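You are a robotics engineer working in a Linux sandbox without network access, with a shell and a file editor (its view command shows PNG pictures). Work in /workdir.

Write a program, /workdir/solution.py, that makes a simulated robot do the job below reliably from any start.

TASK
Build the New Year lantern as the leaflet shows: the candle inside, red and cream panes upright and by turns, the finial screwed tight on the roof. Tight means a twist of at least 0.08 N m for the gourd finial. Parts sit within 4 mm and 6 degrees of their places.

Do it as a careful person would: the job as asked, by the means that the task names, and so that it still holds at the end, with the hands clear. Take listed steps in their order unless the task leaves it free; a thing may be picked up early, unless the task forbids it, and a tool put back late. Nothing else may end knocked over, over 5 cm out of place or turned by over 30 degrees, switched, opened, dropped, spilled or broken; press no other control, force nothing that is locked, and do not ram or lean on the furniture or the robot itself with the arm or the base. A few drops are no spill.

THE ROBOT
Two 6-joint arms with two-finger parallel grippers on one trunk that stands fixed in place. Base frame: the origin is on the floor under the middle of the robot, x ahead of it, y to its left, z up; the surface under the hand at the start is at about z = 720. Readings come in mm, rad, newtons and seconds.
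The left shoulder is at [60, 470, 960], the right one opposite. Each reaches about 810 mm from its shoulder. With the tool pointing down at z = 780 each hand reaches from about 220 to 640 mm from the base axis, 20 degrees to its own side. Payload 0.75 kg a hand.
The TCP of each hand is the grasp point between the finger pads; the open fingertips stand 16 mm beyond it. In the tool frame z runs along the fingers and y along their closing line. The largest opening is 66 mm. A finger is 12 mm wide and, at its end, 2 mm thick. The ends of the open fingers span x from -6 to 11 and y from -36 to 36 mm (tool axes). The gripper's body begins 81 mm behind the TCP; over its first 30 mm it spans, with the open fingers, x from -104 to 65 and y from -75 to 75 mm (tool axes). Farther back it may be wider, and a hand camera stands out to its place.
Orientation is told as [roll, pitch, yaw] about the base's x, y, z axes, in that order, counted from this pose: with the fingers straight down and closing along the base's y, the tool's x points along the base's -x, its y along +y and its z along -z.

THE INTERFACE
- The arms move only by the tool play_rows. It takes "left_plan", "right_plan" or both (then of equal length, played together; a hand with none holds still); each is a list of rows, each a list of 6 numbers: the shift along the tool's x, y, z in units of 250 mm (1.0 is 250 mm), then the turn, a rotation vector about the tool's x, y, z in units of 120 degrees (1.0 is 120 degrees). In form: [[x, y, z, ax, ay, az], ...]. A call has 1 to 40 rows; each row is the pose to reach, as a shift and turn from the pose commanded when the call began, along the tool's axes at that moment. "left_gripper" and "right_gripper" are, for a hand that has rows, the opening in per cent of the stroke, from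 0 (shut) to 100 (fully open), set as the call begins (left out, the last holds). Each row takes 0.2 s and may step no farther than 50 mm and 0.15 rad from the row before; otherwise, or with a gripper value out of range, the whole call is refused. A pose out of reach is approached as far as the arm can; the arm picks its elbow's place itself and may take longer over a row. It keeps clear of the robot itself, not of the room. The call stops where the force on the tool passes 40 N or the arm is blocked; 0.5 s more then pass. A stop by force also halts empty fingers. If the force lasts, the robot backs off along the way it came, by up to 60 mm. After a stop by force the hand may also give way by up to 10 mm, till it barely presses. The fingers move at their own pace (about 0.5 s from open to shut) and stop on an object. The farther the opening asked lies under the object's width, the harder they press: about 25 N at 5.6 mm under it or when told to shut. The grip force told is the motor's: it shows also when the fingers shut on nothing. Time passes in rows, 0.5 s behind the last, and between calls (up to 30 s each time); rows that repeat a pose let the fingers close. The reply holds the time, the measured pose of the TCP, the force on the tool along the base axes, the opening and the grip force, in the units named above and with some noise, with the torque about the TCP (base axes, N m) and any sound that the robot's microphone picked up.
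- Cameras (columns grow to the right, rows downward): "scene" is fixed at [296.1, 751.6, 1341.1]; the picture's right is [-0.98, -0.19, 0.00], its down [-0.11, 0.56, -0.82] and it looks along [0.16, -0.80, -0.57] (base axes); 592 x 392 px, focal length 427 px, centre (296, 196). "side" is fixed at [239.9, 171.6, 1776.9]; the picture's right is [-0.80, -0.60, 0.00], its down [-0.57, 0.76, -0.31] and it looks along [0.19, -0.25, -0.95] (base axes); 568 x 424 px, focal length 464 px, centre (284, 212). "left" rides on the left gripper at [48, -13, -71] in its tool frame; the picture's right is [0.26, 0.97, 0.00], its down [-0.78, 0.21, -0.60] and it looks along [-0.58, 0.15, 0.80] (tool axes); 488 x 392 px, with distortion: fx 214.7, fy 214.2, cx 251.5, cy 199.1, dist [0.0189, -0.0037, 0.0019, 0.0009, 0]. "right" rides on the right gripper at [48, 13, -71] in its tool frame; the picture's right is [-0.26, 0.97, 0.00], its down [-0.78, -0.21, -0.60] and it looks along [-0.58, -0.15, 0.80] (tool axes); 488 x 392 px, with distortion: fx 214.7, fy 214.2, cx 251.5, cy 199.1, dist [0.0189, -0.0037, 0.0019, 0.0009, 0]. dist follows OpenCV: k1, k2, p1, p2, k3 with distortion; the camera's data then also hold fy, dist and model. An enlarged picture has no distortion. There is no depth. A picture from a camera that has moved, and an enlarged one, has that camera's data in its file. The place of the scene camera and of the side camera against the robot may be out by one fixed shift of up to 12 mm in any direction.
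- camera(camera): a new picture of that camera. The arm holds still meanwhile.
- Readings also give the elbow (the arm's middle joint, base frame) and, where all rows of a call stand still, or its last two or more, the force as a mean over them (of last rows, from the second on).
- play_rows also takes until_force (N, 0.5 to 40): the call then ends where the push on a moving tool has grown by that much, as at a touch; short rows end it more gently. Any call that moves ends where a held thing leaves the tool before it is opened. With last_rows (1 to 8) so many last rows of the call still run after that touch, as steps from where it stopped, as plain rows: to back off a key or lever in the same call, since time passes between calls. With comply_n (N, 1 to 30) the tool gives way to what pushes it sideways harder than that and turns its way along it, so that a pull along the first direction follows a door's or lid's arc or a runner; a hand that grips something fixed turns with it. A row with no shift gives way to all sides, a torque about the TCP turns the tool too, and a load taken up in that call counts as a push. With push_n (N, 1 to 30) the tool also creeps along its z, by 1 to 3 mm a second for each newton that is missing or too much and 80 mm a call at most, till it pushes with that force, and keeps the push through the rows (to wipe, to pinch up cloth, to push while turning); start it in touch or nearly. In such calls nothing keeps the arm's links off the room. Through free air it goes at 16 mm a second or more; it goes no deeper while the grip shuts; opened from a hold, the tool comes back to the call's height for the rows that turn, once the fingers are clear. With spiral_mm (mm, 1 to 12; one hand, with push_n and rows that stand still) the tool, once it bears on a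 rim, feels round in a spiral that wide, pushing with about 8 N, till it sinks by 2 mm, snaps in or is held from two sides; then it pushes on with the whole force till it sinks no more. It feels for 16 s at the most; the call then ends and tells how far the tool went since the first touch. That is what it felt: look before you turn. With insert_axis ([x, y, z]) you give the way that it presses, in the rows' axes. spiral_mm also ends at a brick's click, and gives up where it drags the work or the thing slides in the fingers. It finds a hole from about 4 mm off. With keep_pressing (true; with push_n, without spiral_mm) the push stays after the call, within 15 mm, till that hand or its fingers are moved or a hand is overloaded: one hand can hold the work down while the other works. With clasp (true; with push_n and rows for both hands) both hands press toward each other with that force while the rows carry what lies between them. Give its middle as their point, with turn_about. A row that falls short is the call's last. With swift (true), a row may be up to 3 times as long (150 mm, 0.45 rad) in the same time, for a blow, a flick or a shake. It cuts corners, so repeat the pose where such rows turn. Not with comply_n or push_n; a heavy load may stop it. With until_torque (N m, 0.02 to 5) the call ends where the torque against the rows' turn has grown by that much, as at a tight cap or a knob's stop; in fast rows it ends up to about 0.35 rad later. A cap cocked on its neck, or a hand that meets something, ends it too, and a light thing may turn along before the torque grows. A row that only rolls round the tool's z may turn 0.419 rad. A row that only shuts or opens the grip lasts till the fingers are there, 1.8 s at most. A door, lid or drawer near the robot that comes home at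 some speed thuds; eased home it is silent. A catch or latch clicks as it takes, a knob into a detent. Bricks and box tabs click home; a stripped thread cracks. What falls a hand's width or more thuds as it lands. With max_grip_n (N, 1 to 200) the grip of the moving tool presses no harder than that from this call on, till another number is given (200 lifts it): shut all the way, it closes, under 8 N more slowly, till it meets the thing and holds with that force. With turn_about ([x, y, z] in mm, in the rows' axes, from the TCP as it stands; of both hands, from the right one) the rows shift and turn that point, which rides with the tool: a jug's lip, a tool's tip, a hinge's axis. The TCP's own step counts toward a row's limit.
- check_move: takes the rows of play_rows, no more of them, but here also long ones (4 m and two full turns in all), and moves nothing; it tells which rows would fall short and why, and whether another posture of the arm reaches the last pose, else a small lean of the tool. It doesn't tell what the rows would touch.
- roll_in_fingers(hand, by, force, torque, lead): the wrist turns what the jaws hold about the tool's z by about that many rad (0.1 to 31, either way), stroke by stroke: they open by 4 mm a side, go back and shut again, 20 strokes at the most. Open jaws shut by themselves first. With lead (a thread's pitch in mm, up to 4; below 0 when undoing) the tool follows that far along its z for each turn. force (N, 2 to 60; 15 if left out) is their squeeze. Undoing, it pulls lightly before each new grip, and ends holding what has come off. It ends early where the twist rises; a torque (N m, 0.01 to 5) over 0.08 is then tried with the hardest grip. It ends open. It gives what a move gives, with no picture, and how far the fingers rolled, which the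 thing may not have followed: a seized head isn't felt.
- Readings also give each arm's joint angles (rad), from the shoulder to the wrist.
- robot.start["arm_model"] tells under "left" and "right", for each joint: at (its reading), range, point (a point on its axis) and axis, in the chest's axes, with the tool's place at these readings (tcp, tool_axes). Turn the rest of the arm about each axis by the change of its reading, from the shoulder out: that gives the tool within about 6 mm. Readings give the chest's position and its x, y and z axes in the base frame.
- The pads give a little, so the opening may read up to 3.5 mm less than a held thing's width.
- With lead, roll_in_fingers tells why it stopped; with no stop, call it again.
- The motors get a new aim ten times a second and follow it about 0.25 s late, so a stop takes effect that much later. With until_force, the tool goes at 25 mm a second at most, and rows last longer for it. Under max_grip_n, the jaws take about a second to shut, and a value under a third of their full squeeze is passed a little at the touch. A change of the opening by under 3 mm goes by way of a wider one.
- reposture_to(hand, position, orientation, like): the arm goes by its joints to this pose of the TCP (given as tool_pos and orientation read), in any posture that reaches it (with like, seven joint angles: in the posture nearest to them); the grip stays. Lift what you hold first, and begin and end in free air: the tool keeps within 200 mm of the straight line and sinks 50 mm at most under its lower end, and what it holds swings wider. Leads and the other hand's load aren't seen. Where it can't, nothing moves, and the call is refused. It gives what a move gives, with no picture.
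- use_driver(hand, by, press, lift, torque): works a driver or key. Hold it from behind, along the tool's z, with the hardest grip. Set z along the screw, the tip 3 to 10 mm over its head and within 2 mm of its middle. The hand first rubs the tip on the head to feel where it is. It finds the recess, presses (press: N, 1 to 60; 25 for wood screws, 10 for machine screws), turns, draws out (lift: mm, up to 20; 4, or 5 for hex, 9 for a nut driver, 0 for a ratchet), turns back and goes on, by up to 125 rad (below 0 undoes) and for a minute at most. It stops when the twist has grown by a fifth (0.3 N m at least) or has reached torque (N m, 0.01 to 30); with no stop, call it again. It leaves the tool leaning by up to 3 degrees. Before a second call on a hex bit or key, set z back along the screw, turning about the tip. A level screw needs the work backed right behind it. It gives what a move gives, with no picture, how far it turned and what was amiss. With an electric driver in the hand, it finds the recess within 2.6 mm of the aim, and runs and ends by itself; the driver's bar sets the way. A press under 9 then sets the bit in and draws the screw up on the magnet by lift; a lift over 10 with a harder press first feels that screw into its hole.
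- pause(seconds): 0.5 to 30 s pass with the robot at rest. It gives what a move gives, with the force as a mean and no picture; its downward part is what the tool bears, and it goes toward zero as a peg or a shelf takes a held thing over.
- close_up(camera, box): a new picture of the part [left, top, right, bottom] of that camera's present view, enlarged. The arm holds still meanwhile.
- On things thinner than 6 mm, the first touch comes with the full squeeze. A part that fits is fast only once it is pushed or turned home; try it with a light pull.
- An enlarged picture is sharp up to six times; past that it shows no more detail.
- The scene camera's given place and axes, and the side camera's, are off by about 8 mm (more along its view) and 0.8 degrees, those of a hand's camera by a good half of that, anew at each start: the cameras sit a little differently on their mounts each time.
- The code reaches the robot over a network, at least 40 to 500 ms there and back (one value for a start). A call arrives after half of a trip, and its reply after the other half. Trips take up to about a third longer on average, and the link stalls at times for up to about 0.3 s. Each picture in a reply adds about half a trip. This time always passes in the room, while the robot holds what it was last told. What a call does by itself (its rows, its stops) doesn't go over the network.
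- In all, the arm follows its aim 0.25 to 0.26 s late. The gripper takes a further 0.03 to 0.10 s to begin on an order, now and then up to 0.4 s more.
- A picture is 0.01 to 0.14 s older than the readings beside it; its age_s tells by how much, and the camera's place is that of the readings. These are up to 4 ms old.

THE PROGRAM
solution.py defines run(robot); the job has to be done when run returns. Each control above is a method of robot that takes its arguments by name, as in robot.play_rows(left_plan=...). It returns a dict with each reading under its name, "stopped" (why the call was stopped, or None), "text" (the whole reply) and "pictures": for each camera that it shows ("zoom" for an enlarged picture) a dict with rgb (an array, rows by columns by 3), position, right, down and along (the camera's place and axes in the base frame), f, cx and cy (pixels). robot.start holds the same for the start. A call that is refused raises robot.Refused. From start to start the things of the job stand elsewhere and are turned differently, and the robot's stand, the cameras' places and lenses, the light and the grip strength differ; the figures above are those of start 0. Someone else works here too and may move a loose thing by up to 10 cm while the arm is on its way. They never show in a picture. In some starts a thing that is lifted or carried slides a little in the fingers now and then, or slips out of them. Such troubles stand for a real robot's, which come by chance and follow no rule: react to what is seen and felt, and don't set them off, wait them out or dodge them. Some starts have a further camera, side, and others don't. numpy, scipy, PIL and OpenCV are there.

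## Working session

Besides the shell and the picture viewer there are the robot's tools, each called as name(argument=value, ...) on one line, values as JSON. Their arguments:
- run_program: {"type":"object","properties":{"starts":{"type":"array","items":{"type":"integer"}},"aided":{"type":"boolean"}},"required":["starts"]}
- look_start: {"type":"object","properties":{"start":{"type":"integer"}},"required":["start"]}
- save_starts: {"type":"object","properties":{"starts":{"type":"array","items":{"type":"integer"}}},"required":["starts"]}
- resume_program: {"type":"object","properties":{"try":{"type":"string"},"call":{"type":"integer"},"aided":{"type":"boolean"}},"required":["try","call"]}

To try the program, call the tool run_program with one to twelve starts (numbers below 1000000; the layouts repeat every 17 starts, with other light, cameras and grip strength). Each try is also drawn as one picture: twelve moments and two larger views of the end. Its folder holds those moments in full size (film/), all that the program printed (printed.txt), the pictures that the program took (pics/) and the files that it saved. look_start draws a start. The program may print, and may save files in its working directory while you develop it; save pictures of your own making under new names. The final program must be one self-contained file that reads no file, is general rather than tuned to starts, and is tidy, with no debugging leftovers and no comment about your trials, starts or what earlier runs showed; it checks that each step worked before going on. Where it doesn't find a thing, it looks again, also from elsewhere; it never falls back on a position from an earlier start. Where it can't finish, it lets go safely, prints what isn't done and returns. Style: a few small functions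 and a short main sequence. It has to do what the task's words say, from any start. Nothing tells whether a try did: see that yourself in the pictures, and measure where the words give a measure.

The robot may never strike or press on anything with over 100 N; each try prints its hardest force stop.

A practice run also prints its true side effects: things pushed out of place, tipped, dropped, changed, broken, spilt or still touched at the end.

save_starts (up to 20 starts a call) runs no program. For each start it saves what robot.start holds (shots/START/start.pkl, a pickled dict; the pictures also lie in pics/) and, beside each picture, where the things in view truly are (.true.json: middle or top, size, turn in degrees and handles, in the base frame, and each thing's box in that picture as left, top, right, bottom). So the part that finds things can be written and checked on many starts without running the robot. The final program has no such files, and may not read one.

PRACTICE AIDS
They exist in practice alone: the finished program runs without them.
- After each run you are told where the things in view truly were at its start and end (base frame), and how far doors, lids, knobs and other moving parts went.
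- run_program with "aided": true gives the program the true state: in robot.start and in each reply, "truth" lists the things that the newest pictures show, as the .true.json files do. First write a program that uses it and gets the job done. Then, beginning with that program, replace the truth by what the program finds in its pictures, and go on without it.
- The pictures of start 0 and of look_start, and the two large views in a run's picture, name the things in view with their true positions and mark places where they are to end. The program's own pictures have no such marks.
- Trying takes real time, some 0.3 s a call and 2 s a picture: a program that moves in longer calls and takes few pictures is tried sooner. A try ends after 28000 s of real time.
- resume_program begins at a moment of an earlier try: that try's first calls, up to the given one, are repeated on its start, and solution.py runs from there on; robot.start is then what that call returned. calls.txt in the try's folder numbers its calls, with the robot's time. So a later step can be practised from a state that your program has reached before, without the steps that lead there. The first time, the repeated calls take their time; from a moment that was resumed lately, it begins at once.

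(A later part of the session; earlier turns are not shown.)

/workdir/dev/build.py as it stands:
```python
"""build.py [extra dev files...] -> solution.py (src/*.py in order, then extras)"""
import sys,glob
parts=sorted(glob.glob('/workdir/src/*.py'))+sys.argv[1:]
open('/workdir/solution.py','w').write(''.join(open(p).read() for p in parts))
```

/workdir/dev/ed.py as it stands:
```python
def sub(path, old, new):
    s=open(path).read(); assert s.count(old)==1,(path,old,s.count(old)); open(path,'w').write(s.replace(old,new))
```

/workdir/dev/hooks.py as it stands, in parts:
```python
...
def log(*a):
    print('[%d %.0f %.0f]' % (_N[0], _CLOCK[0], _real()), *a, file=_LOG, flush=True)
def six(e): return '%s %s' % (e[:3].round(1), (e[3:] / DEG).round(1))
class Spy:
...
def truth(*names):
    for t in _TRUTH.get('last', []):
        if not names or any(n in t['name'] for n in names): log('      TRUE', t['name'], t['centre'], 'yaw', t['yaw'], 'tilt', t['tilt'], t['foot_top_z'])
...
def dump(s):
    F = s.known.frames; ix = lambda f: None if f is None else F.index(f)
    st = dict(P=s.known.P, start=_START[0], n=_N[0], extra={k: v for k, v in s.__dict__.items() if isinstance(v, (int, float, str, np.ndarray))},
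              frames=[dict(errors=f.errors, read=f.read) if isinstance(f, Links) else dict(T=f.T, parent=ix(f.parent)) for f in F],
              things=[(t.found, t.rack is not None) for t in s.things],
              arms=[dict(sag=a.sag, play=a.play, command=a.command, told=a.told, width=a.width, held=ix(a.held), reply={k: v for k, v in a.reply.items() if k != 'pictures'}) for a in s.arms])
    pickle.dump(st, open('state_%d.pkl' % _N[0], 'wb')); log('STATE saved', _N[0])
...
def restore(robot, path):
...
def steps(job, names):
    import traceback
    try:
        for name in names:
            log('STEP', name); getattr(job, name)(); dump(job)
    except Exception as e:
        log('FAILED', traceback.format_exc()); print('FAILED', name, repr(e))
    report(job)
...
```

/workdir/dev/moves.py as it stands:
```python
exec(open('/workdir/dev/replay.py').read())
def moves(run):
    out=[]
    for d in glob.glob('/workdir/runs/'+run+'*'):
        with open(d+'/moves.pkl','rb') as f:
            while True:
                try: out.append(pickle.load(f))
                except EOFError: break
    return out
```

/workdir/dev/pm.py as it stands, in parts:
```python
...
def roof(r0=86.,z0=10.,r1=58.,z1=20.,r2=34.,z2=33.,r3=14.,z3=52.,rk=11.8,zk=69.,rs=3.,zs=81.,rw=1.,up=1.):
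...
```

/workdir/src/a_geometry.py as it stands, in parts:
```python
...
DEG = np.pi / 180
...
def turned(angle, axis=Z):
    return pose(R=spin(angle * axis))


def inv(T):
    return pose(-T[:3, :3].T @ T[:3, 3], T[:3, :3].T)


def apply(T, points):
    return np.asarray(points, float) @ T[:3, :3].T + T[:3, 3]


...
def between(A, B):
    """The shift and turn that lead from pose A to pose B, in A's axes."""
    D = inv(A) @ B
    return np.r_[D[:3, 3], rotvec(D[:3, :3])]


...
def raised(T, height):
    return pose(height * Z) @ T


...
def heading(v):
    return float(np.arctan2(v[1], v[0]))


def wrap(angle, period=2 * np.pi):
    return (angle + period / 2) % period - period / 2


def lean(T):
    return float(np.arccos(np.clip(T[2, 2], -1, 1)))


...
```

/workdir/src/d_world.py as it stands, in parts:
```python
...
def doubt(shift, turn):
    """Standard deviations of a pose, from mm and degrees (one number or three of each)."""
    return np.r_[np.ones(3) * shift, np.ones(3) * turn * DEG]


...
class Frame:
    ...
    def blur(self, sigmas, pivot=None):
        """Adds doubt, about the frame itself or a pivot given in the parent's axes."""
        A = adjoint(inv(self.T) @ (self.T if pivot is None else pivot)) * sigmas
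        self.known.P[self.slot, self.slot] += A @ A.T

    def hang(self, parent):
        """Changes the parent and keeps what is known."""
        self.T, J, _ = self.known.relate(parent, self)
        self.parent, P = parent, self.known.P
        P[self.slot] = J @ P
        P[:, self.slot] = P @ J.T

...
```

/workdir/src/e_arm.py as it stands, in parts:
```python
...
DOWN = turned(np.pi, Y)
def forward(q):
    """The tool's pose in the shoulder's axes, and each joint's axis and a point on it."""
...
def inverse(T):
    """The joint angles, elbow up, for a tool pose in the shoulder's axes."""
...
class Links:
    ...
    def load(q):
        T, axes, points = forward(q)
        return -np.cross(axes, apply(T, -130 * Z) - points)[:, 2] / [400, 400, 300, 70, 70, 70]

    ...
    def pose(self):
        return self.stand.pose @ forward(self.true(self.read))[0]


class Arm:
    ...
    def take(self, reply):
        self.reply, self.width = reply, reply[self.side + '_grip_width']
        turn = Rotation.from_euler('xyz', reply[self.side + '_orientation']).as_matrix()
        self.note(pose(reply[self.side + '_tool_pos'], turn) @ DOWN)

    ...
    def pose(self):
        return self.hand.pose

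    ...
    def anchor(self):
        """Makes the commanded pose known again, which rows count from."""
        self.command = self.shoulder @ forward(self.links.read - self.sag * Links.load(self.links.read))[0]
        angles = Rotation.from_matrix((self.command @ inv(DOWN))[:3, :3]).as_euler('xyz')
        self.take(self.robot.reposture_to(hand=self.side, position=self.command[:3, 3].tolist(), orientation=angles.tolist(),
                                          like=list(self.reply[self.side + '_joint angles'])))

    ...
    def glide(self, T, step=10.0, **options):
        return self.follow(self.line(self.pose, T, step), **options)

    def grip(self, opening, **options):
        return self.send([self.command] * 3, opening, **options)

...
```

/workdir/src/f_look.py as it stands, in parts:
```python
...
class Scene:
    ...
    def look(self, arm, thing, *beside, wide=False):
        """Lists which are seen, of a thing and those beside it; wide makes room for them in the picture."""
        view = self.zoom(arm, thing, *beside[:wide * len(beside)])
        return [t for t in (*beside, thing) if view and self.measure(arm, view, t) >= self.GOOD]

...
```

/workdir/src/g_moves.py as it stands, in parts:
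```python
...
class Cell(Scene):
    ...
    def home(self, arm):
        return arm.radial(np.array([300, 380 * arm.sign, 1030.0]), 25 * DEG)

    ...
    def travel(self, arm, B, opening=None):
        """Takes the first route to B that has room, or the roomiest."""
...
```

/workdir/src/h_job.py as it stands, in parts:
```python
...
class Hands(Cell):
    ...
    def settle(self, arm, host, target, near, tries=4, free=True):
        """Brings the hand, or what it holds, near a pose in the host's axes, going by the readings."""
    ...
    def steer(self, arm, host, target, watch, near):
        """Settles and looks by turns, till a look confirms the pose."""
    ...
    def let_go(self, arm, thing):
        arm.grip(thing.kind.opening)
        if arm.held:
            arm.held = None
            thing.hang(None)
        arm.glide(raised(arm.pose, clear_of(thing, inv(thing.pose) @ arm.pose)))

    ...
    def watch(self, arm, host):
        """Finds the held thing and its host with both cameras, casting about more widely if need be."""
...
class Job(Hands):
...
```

View /workdir/tmp/ov.png

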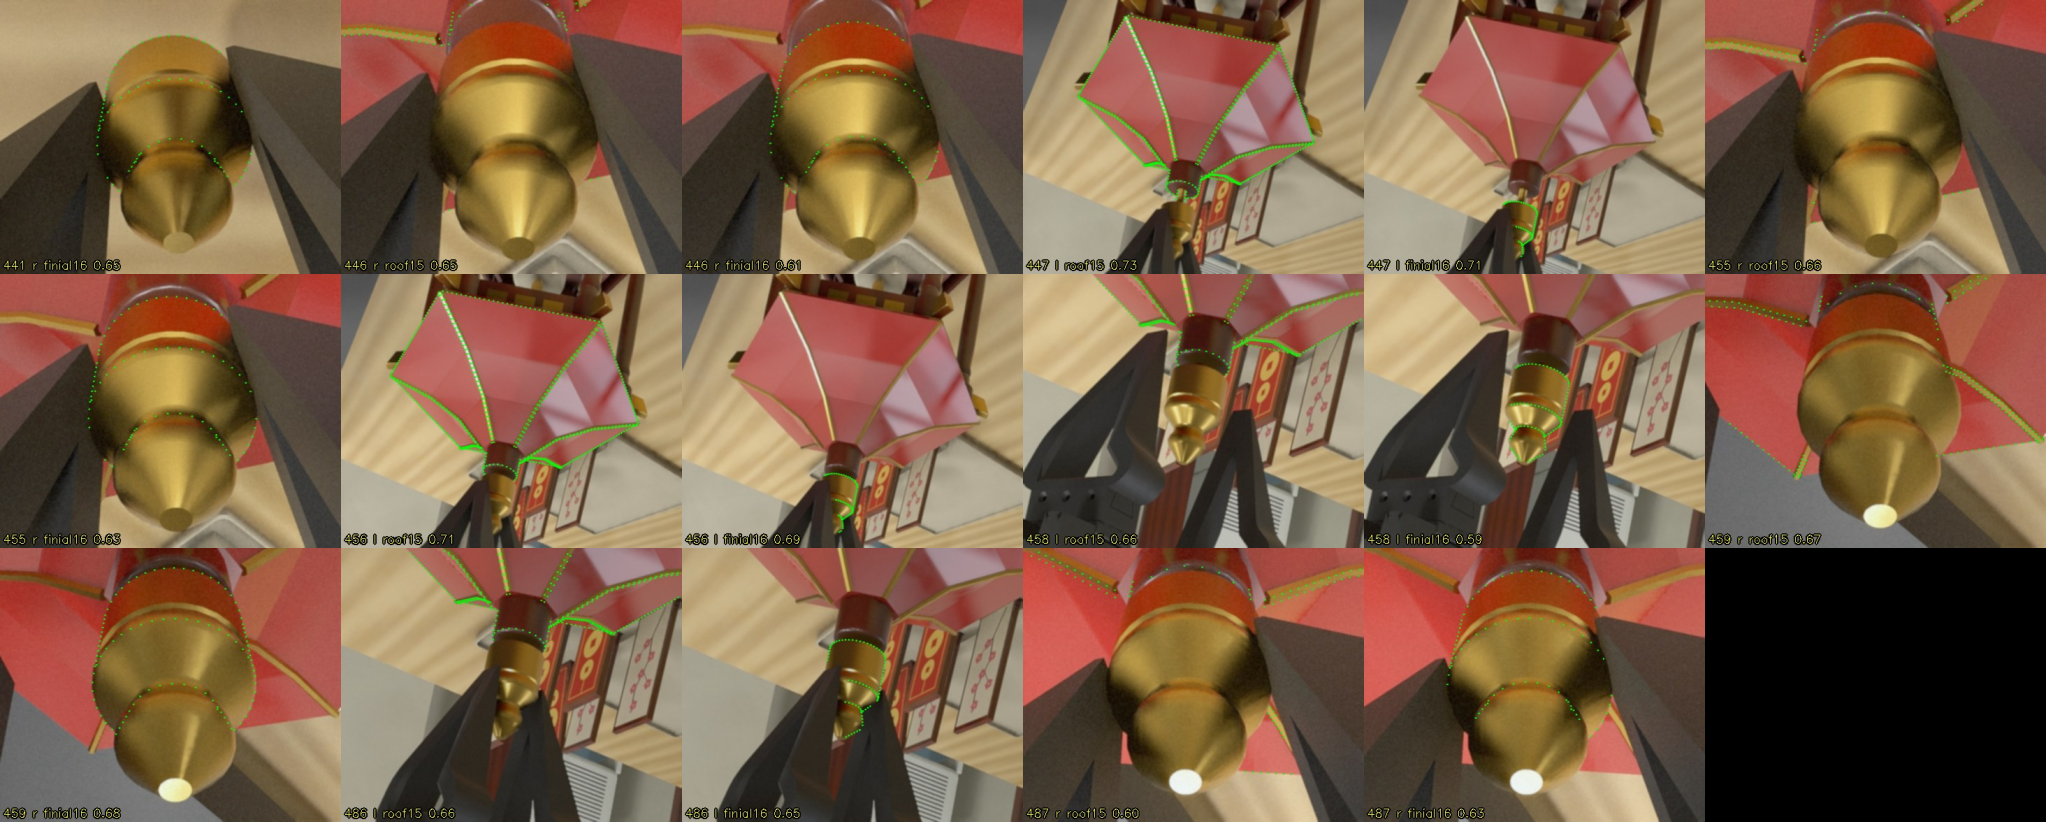

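```bash
cd /workdir; grep -n "steer r crown\|pressed\|left True\|left False\|FITTED roof" runs/014_start0/log.txt | cut -c1-200 | tail -8; python3 - <<'EOF'
exec(open('dev/ed.py').read())
sub('src/e_arm.py','''    def grip(self, opening, **options):''','''    def roll(self, angle, step=0.4, **options):
        """Turns the wrist alone; tells why it stopped early, if it did."""
        turns = np.linspace(0, angle, 2 + int(abs(angle) / step))[1:]
        plan = np.outer(turns / (120 * DEG), [0, 0, 0, 0, 0, 1]).tolist()
        before = self.links.read[5]
        self.take(self.robot.play_rows(**{self.side + '_plan': plan}, **options))
        self.command = self.command @ turned(self.links.read[5] - before if self.reply['stopped'] else angle)
        return self.reply['stopped']

    def grip(self, opening, **options):''')
EOF
cat > dev/x_res.py <<'EOF'

def explore(self):
    arm = self.right; robot = self.robot; fin = self.finial
    def note(tag):
        r = arm.reply
        log(tag, 'stop', r['stopped'], 'q6 %.4f lag %.1f' % (arm.links.read[5], 1e3 * wrap(inverse(inv(arm.shoulder) @ arm.command)[5] - arm.links.read[5])), 'torque', r['right_wrist_torque'], 'force', r['right_ft_force'], 'w', arm.width, 'grip', r['right_finger_force'])
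    def see():
        fin.blur(doubt([0.2, 0.2, 1], [0.3, 0.3, 0])); self.roof.blur(doubt([0.5, 0.5, 0.1], [0.1, 0.1, 2])); self.base.blur(doubt([0.5, 0.5, 0], [0, 0, 1]))
        self.look(self.left, fin, self.roof, wide=True); self.look(arm, fin, self.roof)
        log('FINIAL on roof', fin.T[:3, 3], 'lean %.1f' % (lean(fin.T) / DEG), 'hand', apply(inv(self.roof.pose), arm.pose[:3, 3]), 'roof yaw %.1f' % (heading(self.roof.pose[:, 0]) / DEG))
        truth('base', 'roof')
    def centre():
        G = pose(apply(inv(fin.pose), arm.pose[:3, 3]) * [0, 0, 0] + 20 * Z) @ turned(heading((inv(fin.pose) @ arm.pose)[:3, 1]) - np.pi / 2) @ DOWN
        self.settle(arm, fin, G, doubt([0.8, 0.8, 2], 0.7)); log('   centred', six(between(fin.pose @ G, arm.pose)))
    self.watch(arm, self.roof)
    seat = pose(75 * Z) @ turned(heading((inv(self.roof.pose) @ fin.pose)[:3, 0]))
    self.steer(arm, self.roof, raised(seat, 9), lambda: self.watch(arm, self.roof), doubt([0.6, 0.6, 2], 0.7))
    arm.glide(self.roof.pose @ raised(seat, -1) @ inv(fin.T), 3, free=False); log('down', six(between(self.roof.pose @ seat, fin.pose)))
    arm.held = None; fin.hang(self.roof)
    stops = 0
    for i in range(14):
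        if i: arm.grip(22); note('shut')
        stop = arm.roll(2.7 - arm.links.read[5], until_torque=0.1); note('STROKE %d' % i)
        arm.grip(36)
        if stop: arm.anchor(); note('anchored')
        see(); stops += bool(stop) and fin.T[2, 3] < 70
        arm.roll(-2.7 - arm.links.read[5]); note('back'); centre()
        if stops: break
    dump(self)
    arm.roll(2.0); centre()
    for i in range(8): arm.roll(0.015); note('free')
    for opening in 23, 21.5, 0:
        arm.grip(opening); note('shut')
        for i in range(10): arm.roll(0.02); note('tight %d' % opening)
        see()
        arm.roll(0.3, 0.05); note('more'); see()
        arm.grip(36); see()
    self.let_go(arm, fin); self.travel(arm, self.home(arm)); self.look(self.left, fin, self.roof)
Job.explore = explore

def run(robot):
    job = restore(Spy(robot), '/workdir/runs/014_start0/state_447.pkl')
    steps(job, ['explore'])
EOF
python3 dev/build.py dev/hooks.py dev/x_res.py; sed -n 445,448p runs/014_start0/calls.txt
```

```text
41:[364 424 60]   pressed True [ 0.6 -0.5  0.9] [-0.1  0.  -0. ] force [1.0, -0.5, -1.8]
49:[368 429 68]   left True [ 0.1 -0.3  0.9] [-0.2  0.   0. ] middle [ 0.13 -0.13  0.92]
84:[384 463 118]   pressed True [-0.7  0.9  0.9] [ 0.1 -0.  -0.2] force [1.2, -2.7, 0.0]
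92:[388 467 129]   left True [-0.1  0.6  0.7] [-0.  -0.  -0.3] middle [-0.09  0.65  0.72]
129:[407 511 208]    steer r crown14 True before [ 0.4 -0.9 -0.6] [-0.2  0.1 -0.1] after [-0.3  0.3 -0.8] [-0.1  0.2 -0.2]
132:[408 514 214]   pressed True [ 1.  -0.5  0.6] [ 0.  -0.  -0.2] force [2.2, 4.1, 0.4]
140:[412 518 223]   left True [-0.1  0.7  0.4] [ 0.1  0.  -0.2] middle [-0.13  0.67  0.38]
141:[412 518 223] FITTED roof15 at [276.5  -58.79 918.4 ] in host [-0.55 -0.47  9.38] off 0.7 lean 0.1
445 609.2 s play_rows
446 609.4 s close_up
447 610.0 s close_up
448 612.2 s play_rows
```

resume_program(try="014_start0", call=447, aided=true)

```text
start 0: the program ran to its end; ended at 591 s after 4 calls; force stops 1, the hardest at 40 N; side effects: none; picture: runs/015_start0/film.png
truly, at the start (base frame, mm): lantern base middle [535.0, -50.0, 739.0], turned -90.0 degrees; lantern post middle [450.0, 365.0, 798.0], turned -90.0 degrees; lantern post middle [450.0, 325.0, 798.0], turned -90.0 degrees; lantern post middle [450.0, 285.0, 798.0], turned -90.0 degrees; lantern post middle [450.0, 245.0, 798.0], turned -90.0 degrees; lantern post middle [450.0, 205.0, 798.0], turned -90.0 degrees; lantern post middle [450.0, 165.0, 798.0], turned -90.0 degrees; lantern crown middle [605.0, 295.0, 742.0], turned -90.0 degrees; battery candle middle [520.0, 170.0, 761.0], turned -90.0 degrees; red lantern pane middle [442.0, -283.0, 787.0], turned -90.0 degrees; cream lantern pane middle [442.0, -447.0, 787.0], turned -90.0 degrees; red lantern pane middle [442.0, -365.0, 787.0], turned -90.0 degrees; cream lantern pane middle [495.0, -283.0, 787.0], turned -90.0 degrees; red lantern pane middle [501.0, -447.0, 787.0], turned -90.0 degrees; cream lantern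 pane middle [495.0, -365.0, 787.0], turned -90.0 degrees; lantern roof middle [616.0, -365.0, 765.0], turned -90.0 degrees
truly, at the end (base frame, mm): lantern base middle [277.0, -63.0, 739.0], turned -90.0 degrees; lantern post middle [217.0, -28.0, 813.0], turned -135.0 degrees; lantern post middle [338.0, -29.0, 813.0], turned 166.0 degrees; lantern post middle [216.0, -98.0, 813.0], turned 136.0 degrees; lantern post middle [338.0, -98.0, 813.0], turned 165.0 degrees; lantern post middle [278.0, 7.0, 813.0], turned -104.0 degrees; lantern post middle [277.0, -133.0, 813.0], turned -164.0 degrees; lantern crown middle [277.0, -62.0, 877.0], turned -151.0 degrees; battery candle middle [277.0, -64.0, 776.0], turned -60.0 degrees; red lantern pane middle [441.0, -283.0, 787.0], turned -90.0 degrees; cream lantern pane middle [441.0, -447.0, 787.0], turned -90.0 degrees; red lantern pane middle [441.0, -365.0, 787.0], turned -90.0 degrees; cream lantern pane middle [494.0, -283.0, 787.0], turned -90.0 degrees; red lantern pane middle [502.0, -447.0, 787.0], turned -90.0 degrees; cream lantern pane middle [494.0, -365.0, 787.0], turned -90.0 degrees; lantern roof middle [277.0, -62.0, 918.0], turned -31.0 degrees
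FAILED explore Trouble('the finial is not where it should be')
```

```bash
cd /workdir; cut -c1-200 runs/015_start0/log.txt | head -30; diff <(sed -n 341,447p runs/014_start0/calls.txt) <(sed -n 341,447p runs/015_start0/calls.txt) | tail -30; grep -n "" runs/015_start0/calls.txt | sed -n 415,452p
```

```text
[447 0 285] STEP explore
[448 0 286]     measure r roof15 score 0.59 amount 90 f 874 moved [ 0.   0.1 -0. ] [-0.  0. -0.] sd [0.3 0.3 0.5] [0.1 0.2 0.2]
[448 0 286]     measure r finial16 score 0.14 amount 94 f 874 moved [ 0.1  0.1 -0.1] [0.1 0.  0. ] sd [0.3 0.4 0.7] [0.4 0.4 0.9]
[449 0 287]     measure l roof15 score 0.00 amount 0 f 652 moved [0. 0. 0.] [0. 0. 0.] sd [1.3 1.  1.2] [0.2 0.2 0.2]
[449 0 287]     measure l finial16 score 0.00 amount 0 f 652 moved [0. 0. 0.] [0. 0. 0.] sd [2.1 2.6 1.2] [0.4 0.4 0.9]
[450 0 288]     measure r roof15 score 0.72 amount 172 f 636 moved [ 0.  -0.1 -0.1] [0.1 0.1 0. ] sd [0.2 0.2 0.4] [0.1 0.1 0.1]
[450 0 288]     measure r finial16 score 0.42 amount 88 f 636 moved [ -2.   -4.5 -10.8] [ 3.3 -0.2  0.3] sd [1.5 5.  5.1] [7.3 2.3 2.2]
[451 0 290]     measure r roof15 score 0.78 amount 213 f 567 moved [-0.1 -0.1 -0.1] [0.1 0.  0. ] sd [0.2 0.2 0.4] [0.1 0.1 0.1]
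[451 0 290]     measure r finial16 score 0.42 amount 62 f 567 moved [-0.5 -1.1 -5.9] [13.8 -3.7  0.3] sd [2.1 7.1 7.1] [10.3  3.2  3. ]
[451 0 290] FAILED Traceback (most recent call last):
  File "solution.py", line 1437, in steps
    log('STEP', name); getattr(job, name)(); dump(job)
                       ~~~~~~~~~~~~~~~~~~^^
  File "solution.py", line 1469, in explore
    self.watch(arm, self.roof)
    ~~~~~~~~~~^^^^^^^^^^^^^^^^
  File "solution.py", line 1143, in watch
    raise Trouble('the %s is not where it should be' % (host if arm.held in seen else arm.held).kind.name)
<run_path>.Trouble: the finial is not where it should be

[451 0 290]    thing base0 [276.3 -59.9 745.8] foot 720.0 yaw 30.6 lean 0.2
[451 0 290]    thing candle1 [276.6 -60.4 778. ] foot 741.5 yaw 30.6 lean 0.2
[451 0 290]    thing post2 [336.5 -24.3 813.4] foot 741.4 yaw -104.5 lean 0.4
[451 0 290]    thing post3 [216.3 -95.  814.3] foot 742.3 yaw -134.4 lean 0.1
[451 0 290]    thing post4 [215.7 -25.1 813.8] foot 741.8 yaw -44.3 lean 0.1
[451 0 290]    thing post5 [ 277.1 -129.6  814.1] foot 742.1 yaw -74.4 lean 0.6
[451 0 290]    thing post6 [337.3 -93.8 813.6] foot 741.6 yaw -104.5 lean 0.3
[451 0 290]    thing post7 [275.8  10.1 813.8] foot 741.8 yaw -29.4 lean 0.4
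[451 0 290]    thing red pane8 [ 445.  -358.9  787. ] foot 725.1 yaw 0.8 lean 2.2
[451 0 290]    thing red pane9 [ 443.4 -277.3  787.5] foot 725.5 yaw 0.5 lean 2.4
< 443 606.5 s close_up
< 444 607.2 s close_up
< 445 609.2 s play_rows
< 446 609.4 s close_up
< 447 610.0 s close_up
---
> 424 547.2 s play_rows
> 425 549.3 s play_rows
> 426 549.5 s close_up
> 427 551.1 s play_rows
> 428 553.0 s play_rows
> 429 554.5 s play_rows
> 430 556.1 s play_rows
> 431 557.4 s play_rows
> 432 560.2 s play_rows
> 433 568.5 s play_rows
> 434 568.6 s close_up
> 435 571.7 s play_rows
> 436 571.9 s close_up
> 437 573.6 s play_rows
> 438 573.8 s close_up
> 439 575.5 s play_rows
> 440 578.1 s play_rows
> 441 578.3 s close_up
> 442 585.5 s play_rows
> 443 585.6 s close_up
> 444 586.3 s close_up
> 445 588.3 s play_rows
> 446 588.5 s close_up
> 447 589.1 s close_up
415:415 529.1 s close_up
416:416 529.6 s close_up
417:417 534.4 s play_rows
418:418 534.6 s close_up
419:419 538.1 s play_rows
420:420 538.2 s close_up
421:421 539.9 s play_rows
422:422 542.7 s play_rows
423:423 542.8 s close_up
424:424 547.2 s play_rows
425:425 549.3 s play_rows
426:426 549.5 s close_up
427:427 551.1 s play_rows
428:428 553.0 s play_rows
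429:429 554.5 s play_rows
430:430 556.1 s play_rows
431:431 557.4 s play_rows
432:432 560.2 s play_rows
433:433 568.5 s play_rows
434:434 568.6 s close_up
435:435 571.7 s play_rows
436:436 571.9 s close_up
437:437 573.6 s play_rows
438:438 573.8 s close_up
439:439 575.5 s play_rows
440:440 578.1 s play_rows
441:441 578.3 s close_up
442:442 585.5 s play_rows
443:443 585.6 s close_up
444:444 586.3 s close_up
445:445 588.3 s play_rows
446:446 588.5 s close_up
447:447 589.1 s close_up
448:448 589.4 s close_up
449:449 589.8 s close_up
450:450 590.0 s close_up
451:451 590.5 s close_up
```

View /workdir/runs/015_start0/film.png

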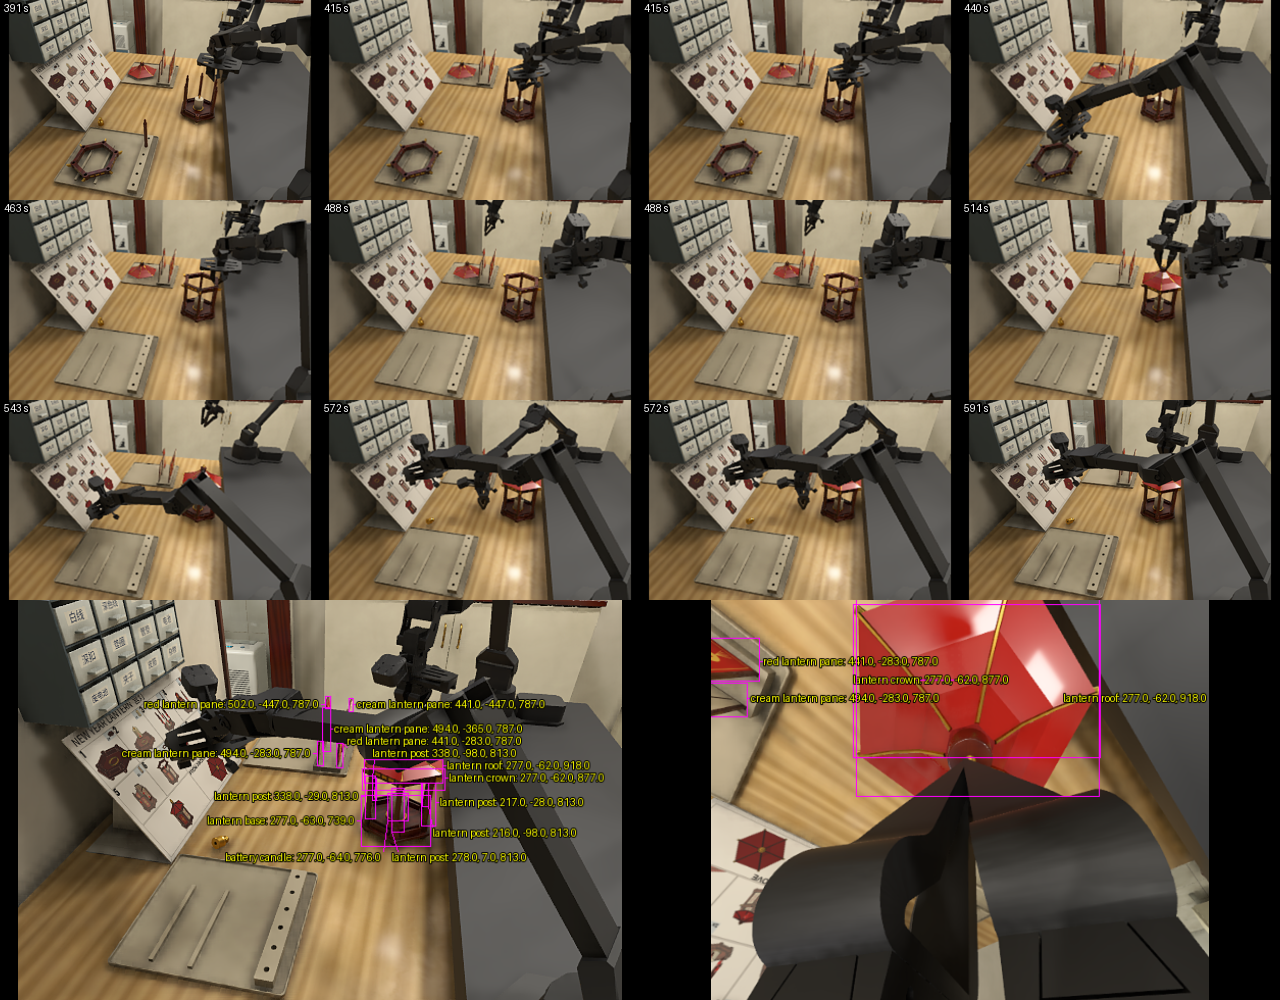

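```bash
cd /workdir; cat > tmp/an5.py <<'EOF'
exec(open('/workdir/dev/moves.py').read())
np.set_printoptions(precision=2,suppress=True,linewidth=220)
S=pose((60,470,960))
for m in moves('014'):
    if m['n']==423:
        for i,q in enumerate(m['path']):
            T=S@forward(q)[0]; print(i,q,T[:3,3].round(),'tilt %.0f'%(180-lean(T)/DEG))
EOF
python3 tmp/an5.py | head -50; ls runs/015_start0/film runs/015_start0/pics | head -40; cat runs/015_start0/printed.txt
```

```text
0 [-0.53  1.25  0.76 -0.02  0.33 -0.03] [668. 110. 794.] tilt 46
1 [-0.53  1.25  0.76 -0.02  0.33 -0.03] [668. 110. 794.] tilt 46
2 [-0.53  1.24  0.76 -0.02  0.33 -0.03] [668. 111. 795.] tilt 46
3 [-0.53  1.23  0.77 -0.02  0.33 -0.03] [668. 112. 798.] tilt 46
4 [-0.53  1.21  0.79 -0.02  0.34 -0.03] [667. 114. 804.] tilt 46
5 [-0.53  1.19  0.8  -0.02  0.35 -0.03] [665. 117. 812.] tilt 46
6 [-0.52  1.16  0.83 -0.02  0.36 -0.03] [663. 121. 821.] tilt 45
7 [-0.52  1.12  0.86 -0.03  0.38 -0.03] [660. 126. 832.] tilt 45
8 [-0.51  1.08  0.89 -0.03  0.4  -0.03] [657. 131. 845.] tilt 45
9 [-0.51  1.03  0.93 -0.03  0.41 -0.02] [652. 138. 859.] tilt 44
10 [-0.5   0.98  0.97 -0.03  0.43 -0.02] [647. 145. 873.] tilt 43
11 [-0.5   0.93  1.01 -0.03  0.46 -0.02] [640. 153. 889.] tilt 43
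12 [-0.49  0.87  1.06 -0.03  0.48 -0.02] [632. 162. 904.] tilt 42
13 [-0.48  0.81  1.1  -0.03  0.5  -0.02] [622. 171. 920.] tilt 41
14 [-0.48  0.75  1.15 -0.03  0.53 -0.02] [611. 182. 936.] tilt 41
15 [-0.47  0.68  1.21 -0.03  0.56 -0.02] [599. 193. 951.] tilt 40
16 [-0.46  0.61  1.26 -0.03  0.58 -0.01] [586. 204. 966.] tilt 39
17 [-0.45  0.54  1.31 -0.04  0.61 -0.01] [571. 216. 980.] tilt 38
18 [-0.45  0.47  1.37 -0.04  0.64 -0.01] [555. 228. 993.] tilt 38
19 [-0.44  0.4   1.42 -0.04  0.67 -0.01] [ 538.  240. 1004.] tilt 37
20 [-0.43  0.34  1.48 -0.04  0.7  -0.01] [ 521.  252. 1015.] tilt 36
21 [-0.42  0.27  1.54 -0.04  0.72 -0.01] [ 503.  265. 1024.] tilt 35
22 [-0.42  0.2   1.59 -0.04  0.75 -0.  ] [ 484.  276. 1031.] tilt 35
23 [-0.41  0.13  1.64 -0.04  0.78 -0.  ] [ 466.  288. 1037.] tilt 34
24 [-0.4   0.06  1.7  -0.05  0.81 -0.  ] [ 447.  299. 1042.] tilt 33
25 [-0.39  0.    1.75 -0.05  0.83  0.  ] [ 429.  309. 1045.] tilt 32
26 [-0.39 -0.06  1.79 -0.05  0.86  0.  ] [ 411.  319. 1047.] tilt 32
27 [-0.38 -0.12  1.84 -0.05  0.88  0.  ] [ 395.  328. 1048.] tilt 31
28 [-0.37 -0.17  1.88 -0.05  0.9   0.01] [ 379.  336. 1047.] tilt 30
29 [-0.37 -0.22  1.92 -0.05  0.92  0.01] [ 364.  344. 1047.] tilt 30
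30 [-0.36 -0.27  1.96 -0.05  0.94  0.01] [ 351.  350. 1045.] tilt 29
31 [-0.36 -0.31  1.99 -0.05  0.96  0.01] [ 339.  356. 1043.] tilt 29
32 [-0.36 -0.35  2.02 -0.05  0.97  0.01] [ 328.  361. 1041.] tilt 29
33 [-0.35 -0.38  2.05 -0.05  0.98  0.01] [ 320.  365. 1039.] tilt 28
34 [-0.35 -0.4   2.06 -0.05  0.99  0.01] [ 313.  368. 1037.] tilt 28
35 [-0.35 -0.42  2.08 -0.05  1.    0.01] [ 308.  371. 1036.] tilt 28
36 [-0.35 -0.43  2.09 -0.05  1.01  0.01] [ 304.  372. 1035.] tilt 28
37 [-0.35 -0.44  2.09 -0.05  1.01  0.01] [ 303.  373. 1035.] tilt 28
38 [-0.35 -0.43  2.09 -0.06  1.01  0.02] [ 304.  372. 1035.] tilt 28
39 [-0.35 -0.42  2.08 -0.06  1.    0.03] [ 306.  369. 1035.] tilt 28
40 [-0.36 -0.4   2.07 -0.08  1.    0.04] [ 310.  364. 1036.] tilt 28
41 [-0.36 -0.37  2.05 -0.09  0.99  0.07] [ 315.  357. 1037.] tilt 28
42 [-0.37 -0.34  2.02 -0.11  0.99  0.1 ] [ 321.  349. 1038.] tilt 28
43 [-0.38 -0.3   2.   -0.13  0.98  0.13] [ 328.  338. 1039.] tilt 28
44 [-0.39 -0.26  1.96 -0.16  0.97  0.17] [ 336.  327. 1040.] tilt 28
45 [-0.41 -0.21  1.93 -0.19  0.95  0.22] [ 345.  314. 1040.] tilt 29
46 [-0.42 -0.16  1.89 -0.22  0.94  0.26] [ 354.  299. 1039.] tilt 29
47 [-0.44 -0.1   1.85 -0.26  0.93  0.32] [ 364.  283. 1038.] tilt 30
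48 [-0.45 -0.04  1.81 -0.29  0.91  0.37] [ 374.  266. 1035.] tilt 31
49 [-0.47  0.02  1.76 -0.33  0.9   0.43] [ 385.  247. 1032.] tilt 31
runs/015_start0/film:
00_391s.png
01_415s.png
02_415s.png
03_440s.png
04_463s.png
05_488s.png
06_488s.png
07_514s.png
08_543s.png
09_572s.png
10_572s.png
11_591s.png

runs/015_start0/pics:
494_zoom.json
494_zoom.png
495_zoom.json
495_zoom.png
496_zoom.json
496_zoom.png
497_zoom.json
497_zoom.png
498_zoom.json
498_zoom.png
FAILED explore Trouble('the finial is not where it should be')
```

```bash
cd /workdir; python3 - <<'EOF'
import cv2,numpy as np
a=[cv2.imread('runs/015_start0/film/'+f) for f in ('08_543s.png','09_572s.png')]
print(a[0].shape)
cv2.imwrite('tmp/ov.png',cv2.resize(np.hstack(a),None,fx=1.5,fy=1.5,interpolation=cv2.INTER_CUBIC))
EOF
cat > tmp/an6.py <<'EOF'
import json
for n in 494,495: 
    d=json.load(open(f'/workdir/runs/015_start0/pics/{n}_zoom.json')); print(d)
EOF
python3 tmp/an6.py
```

```text
(400, 640, 3)
{'position': [568.0, 149.9, 964.8], 'right': [0.5033, 0.8412, -0.1977], 'down': [0.1312, 0.1517, 0.9797], 'along': [0.8541, -0.5189, -0.0339], 'f': 644.5, 'cx': 238.2, 'cy': 522.3, 'age_s': 0.127}
{'position': [248.4, -104.3, 1053.8], 'right': [-0.7758, 0.6304, -0.0256], 'down': [0.509, 0.6493, 0.5652], 'along': [0.373, 0.4254, -0.8246], 'f': 874.1, 'cx': 234.0, 'cy': 253.4, 'age_s': 0.125}
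```

View /workdir/tmp/ov.png

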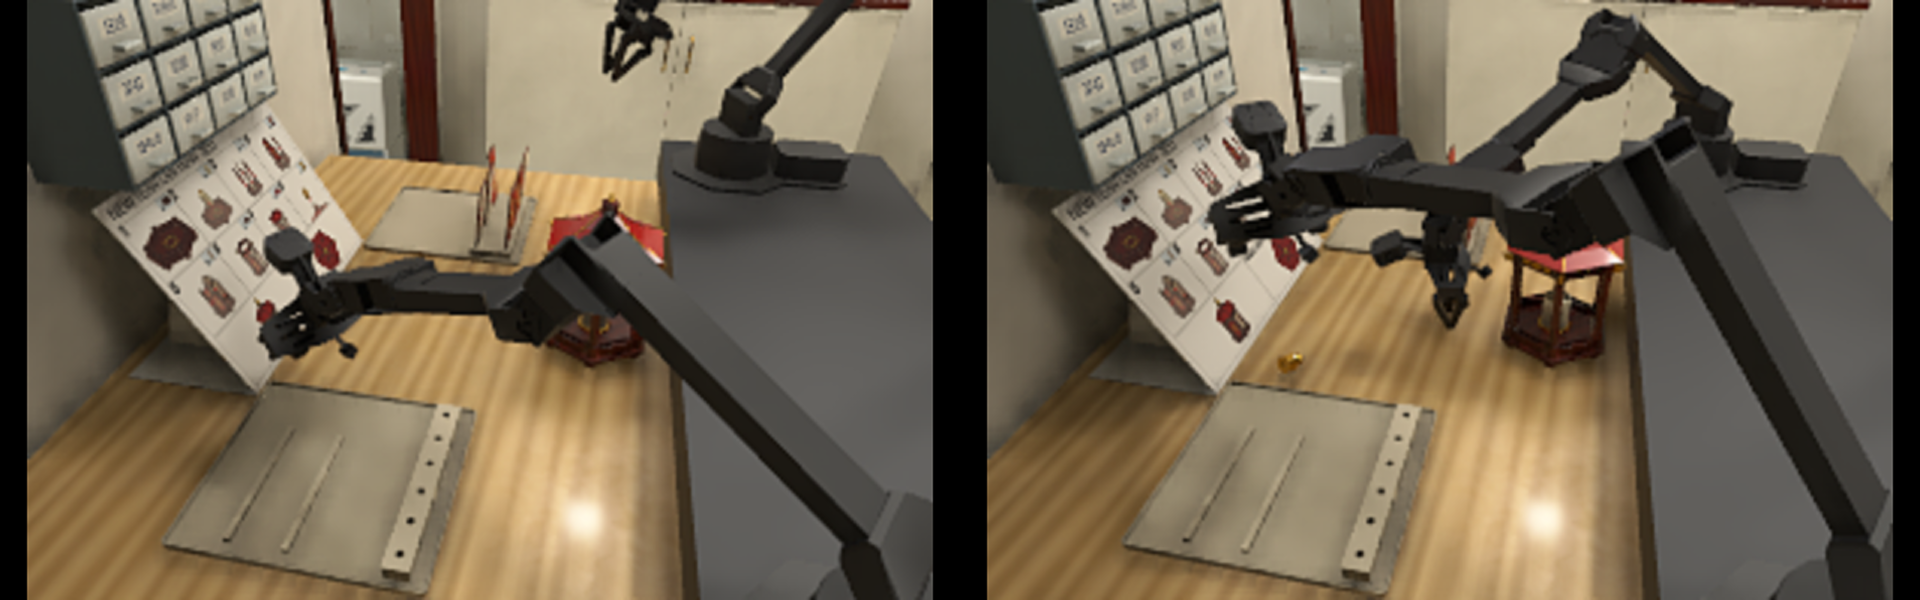

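```bash
cd /workdir; ls; wc -l src/*.py dev/*.py; ls runs
```

```text
dev
pics
runs
shots
solution.py
src
start0
tmp
   187 src/a_geometry.py
   112 src/b_parts.py
   151 src/c_vision.py
    86 src/d_world.py
   202 src/e_arm.py
   183 src/f_look.py
    94 src/g_moves.py
   290 src/h_job.py
     4 dev/build.py
    29 dev/bundle.py
    40 dev/core.py
     2 dev/ed.py
   149 dev/hooks.py
    72 dev/lib0.py
     9 dev/moves.py
    16 dev/ov.py
    14 dev/parts.py
    51 dev/pm.py
    26 dev/replay.py
    18 dev/sheet.py
    57 dev/t_plan.py
    44 dev/t_search.py
   165 dev/vis.py
     3 dev/x_main.py
    32 dev/x_motion.py
    43 dev/x_res.py
    18 dev/x_rows.py
    17 dev/x_survey.py
  2114 total
002_start0
003_start14
003_start2
004_start2
005_start5
006_start5
007_start0
008_start13
008_start4
008_start7
009_start7
010_start0
010_start13
010_start5
011_start0
011_start5
012_start0
013_start0
014_start0
015_start0
```

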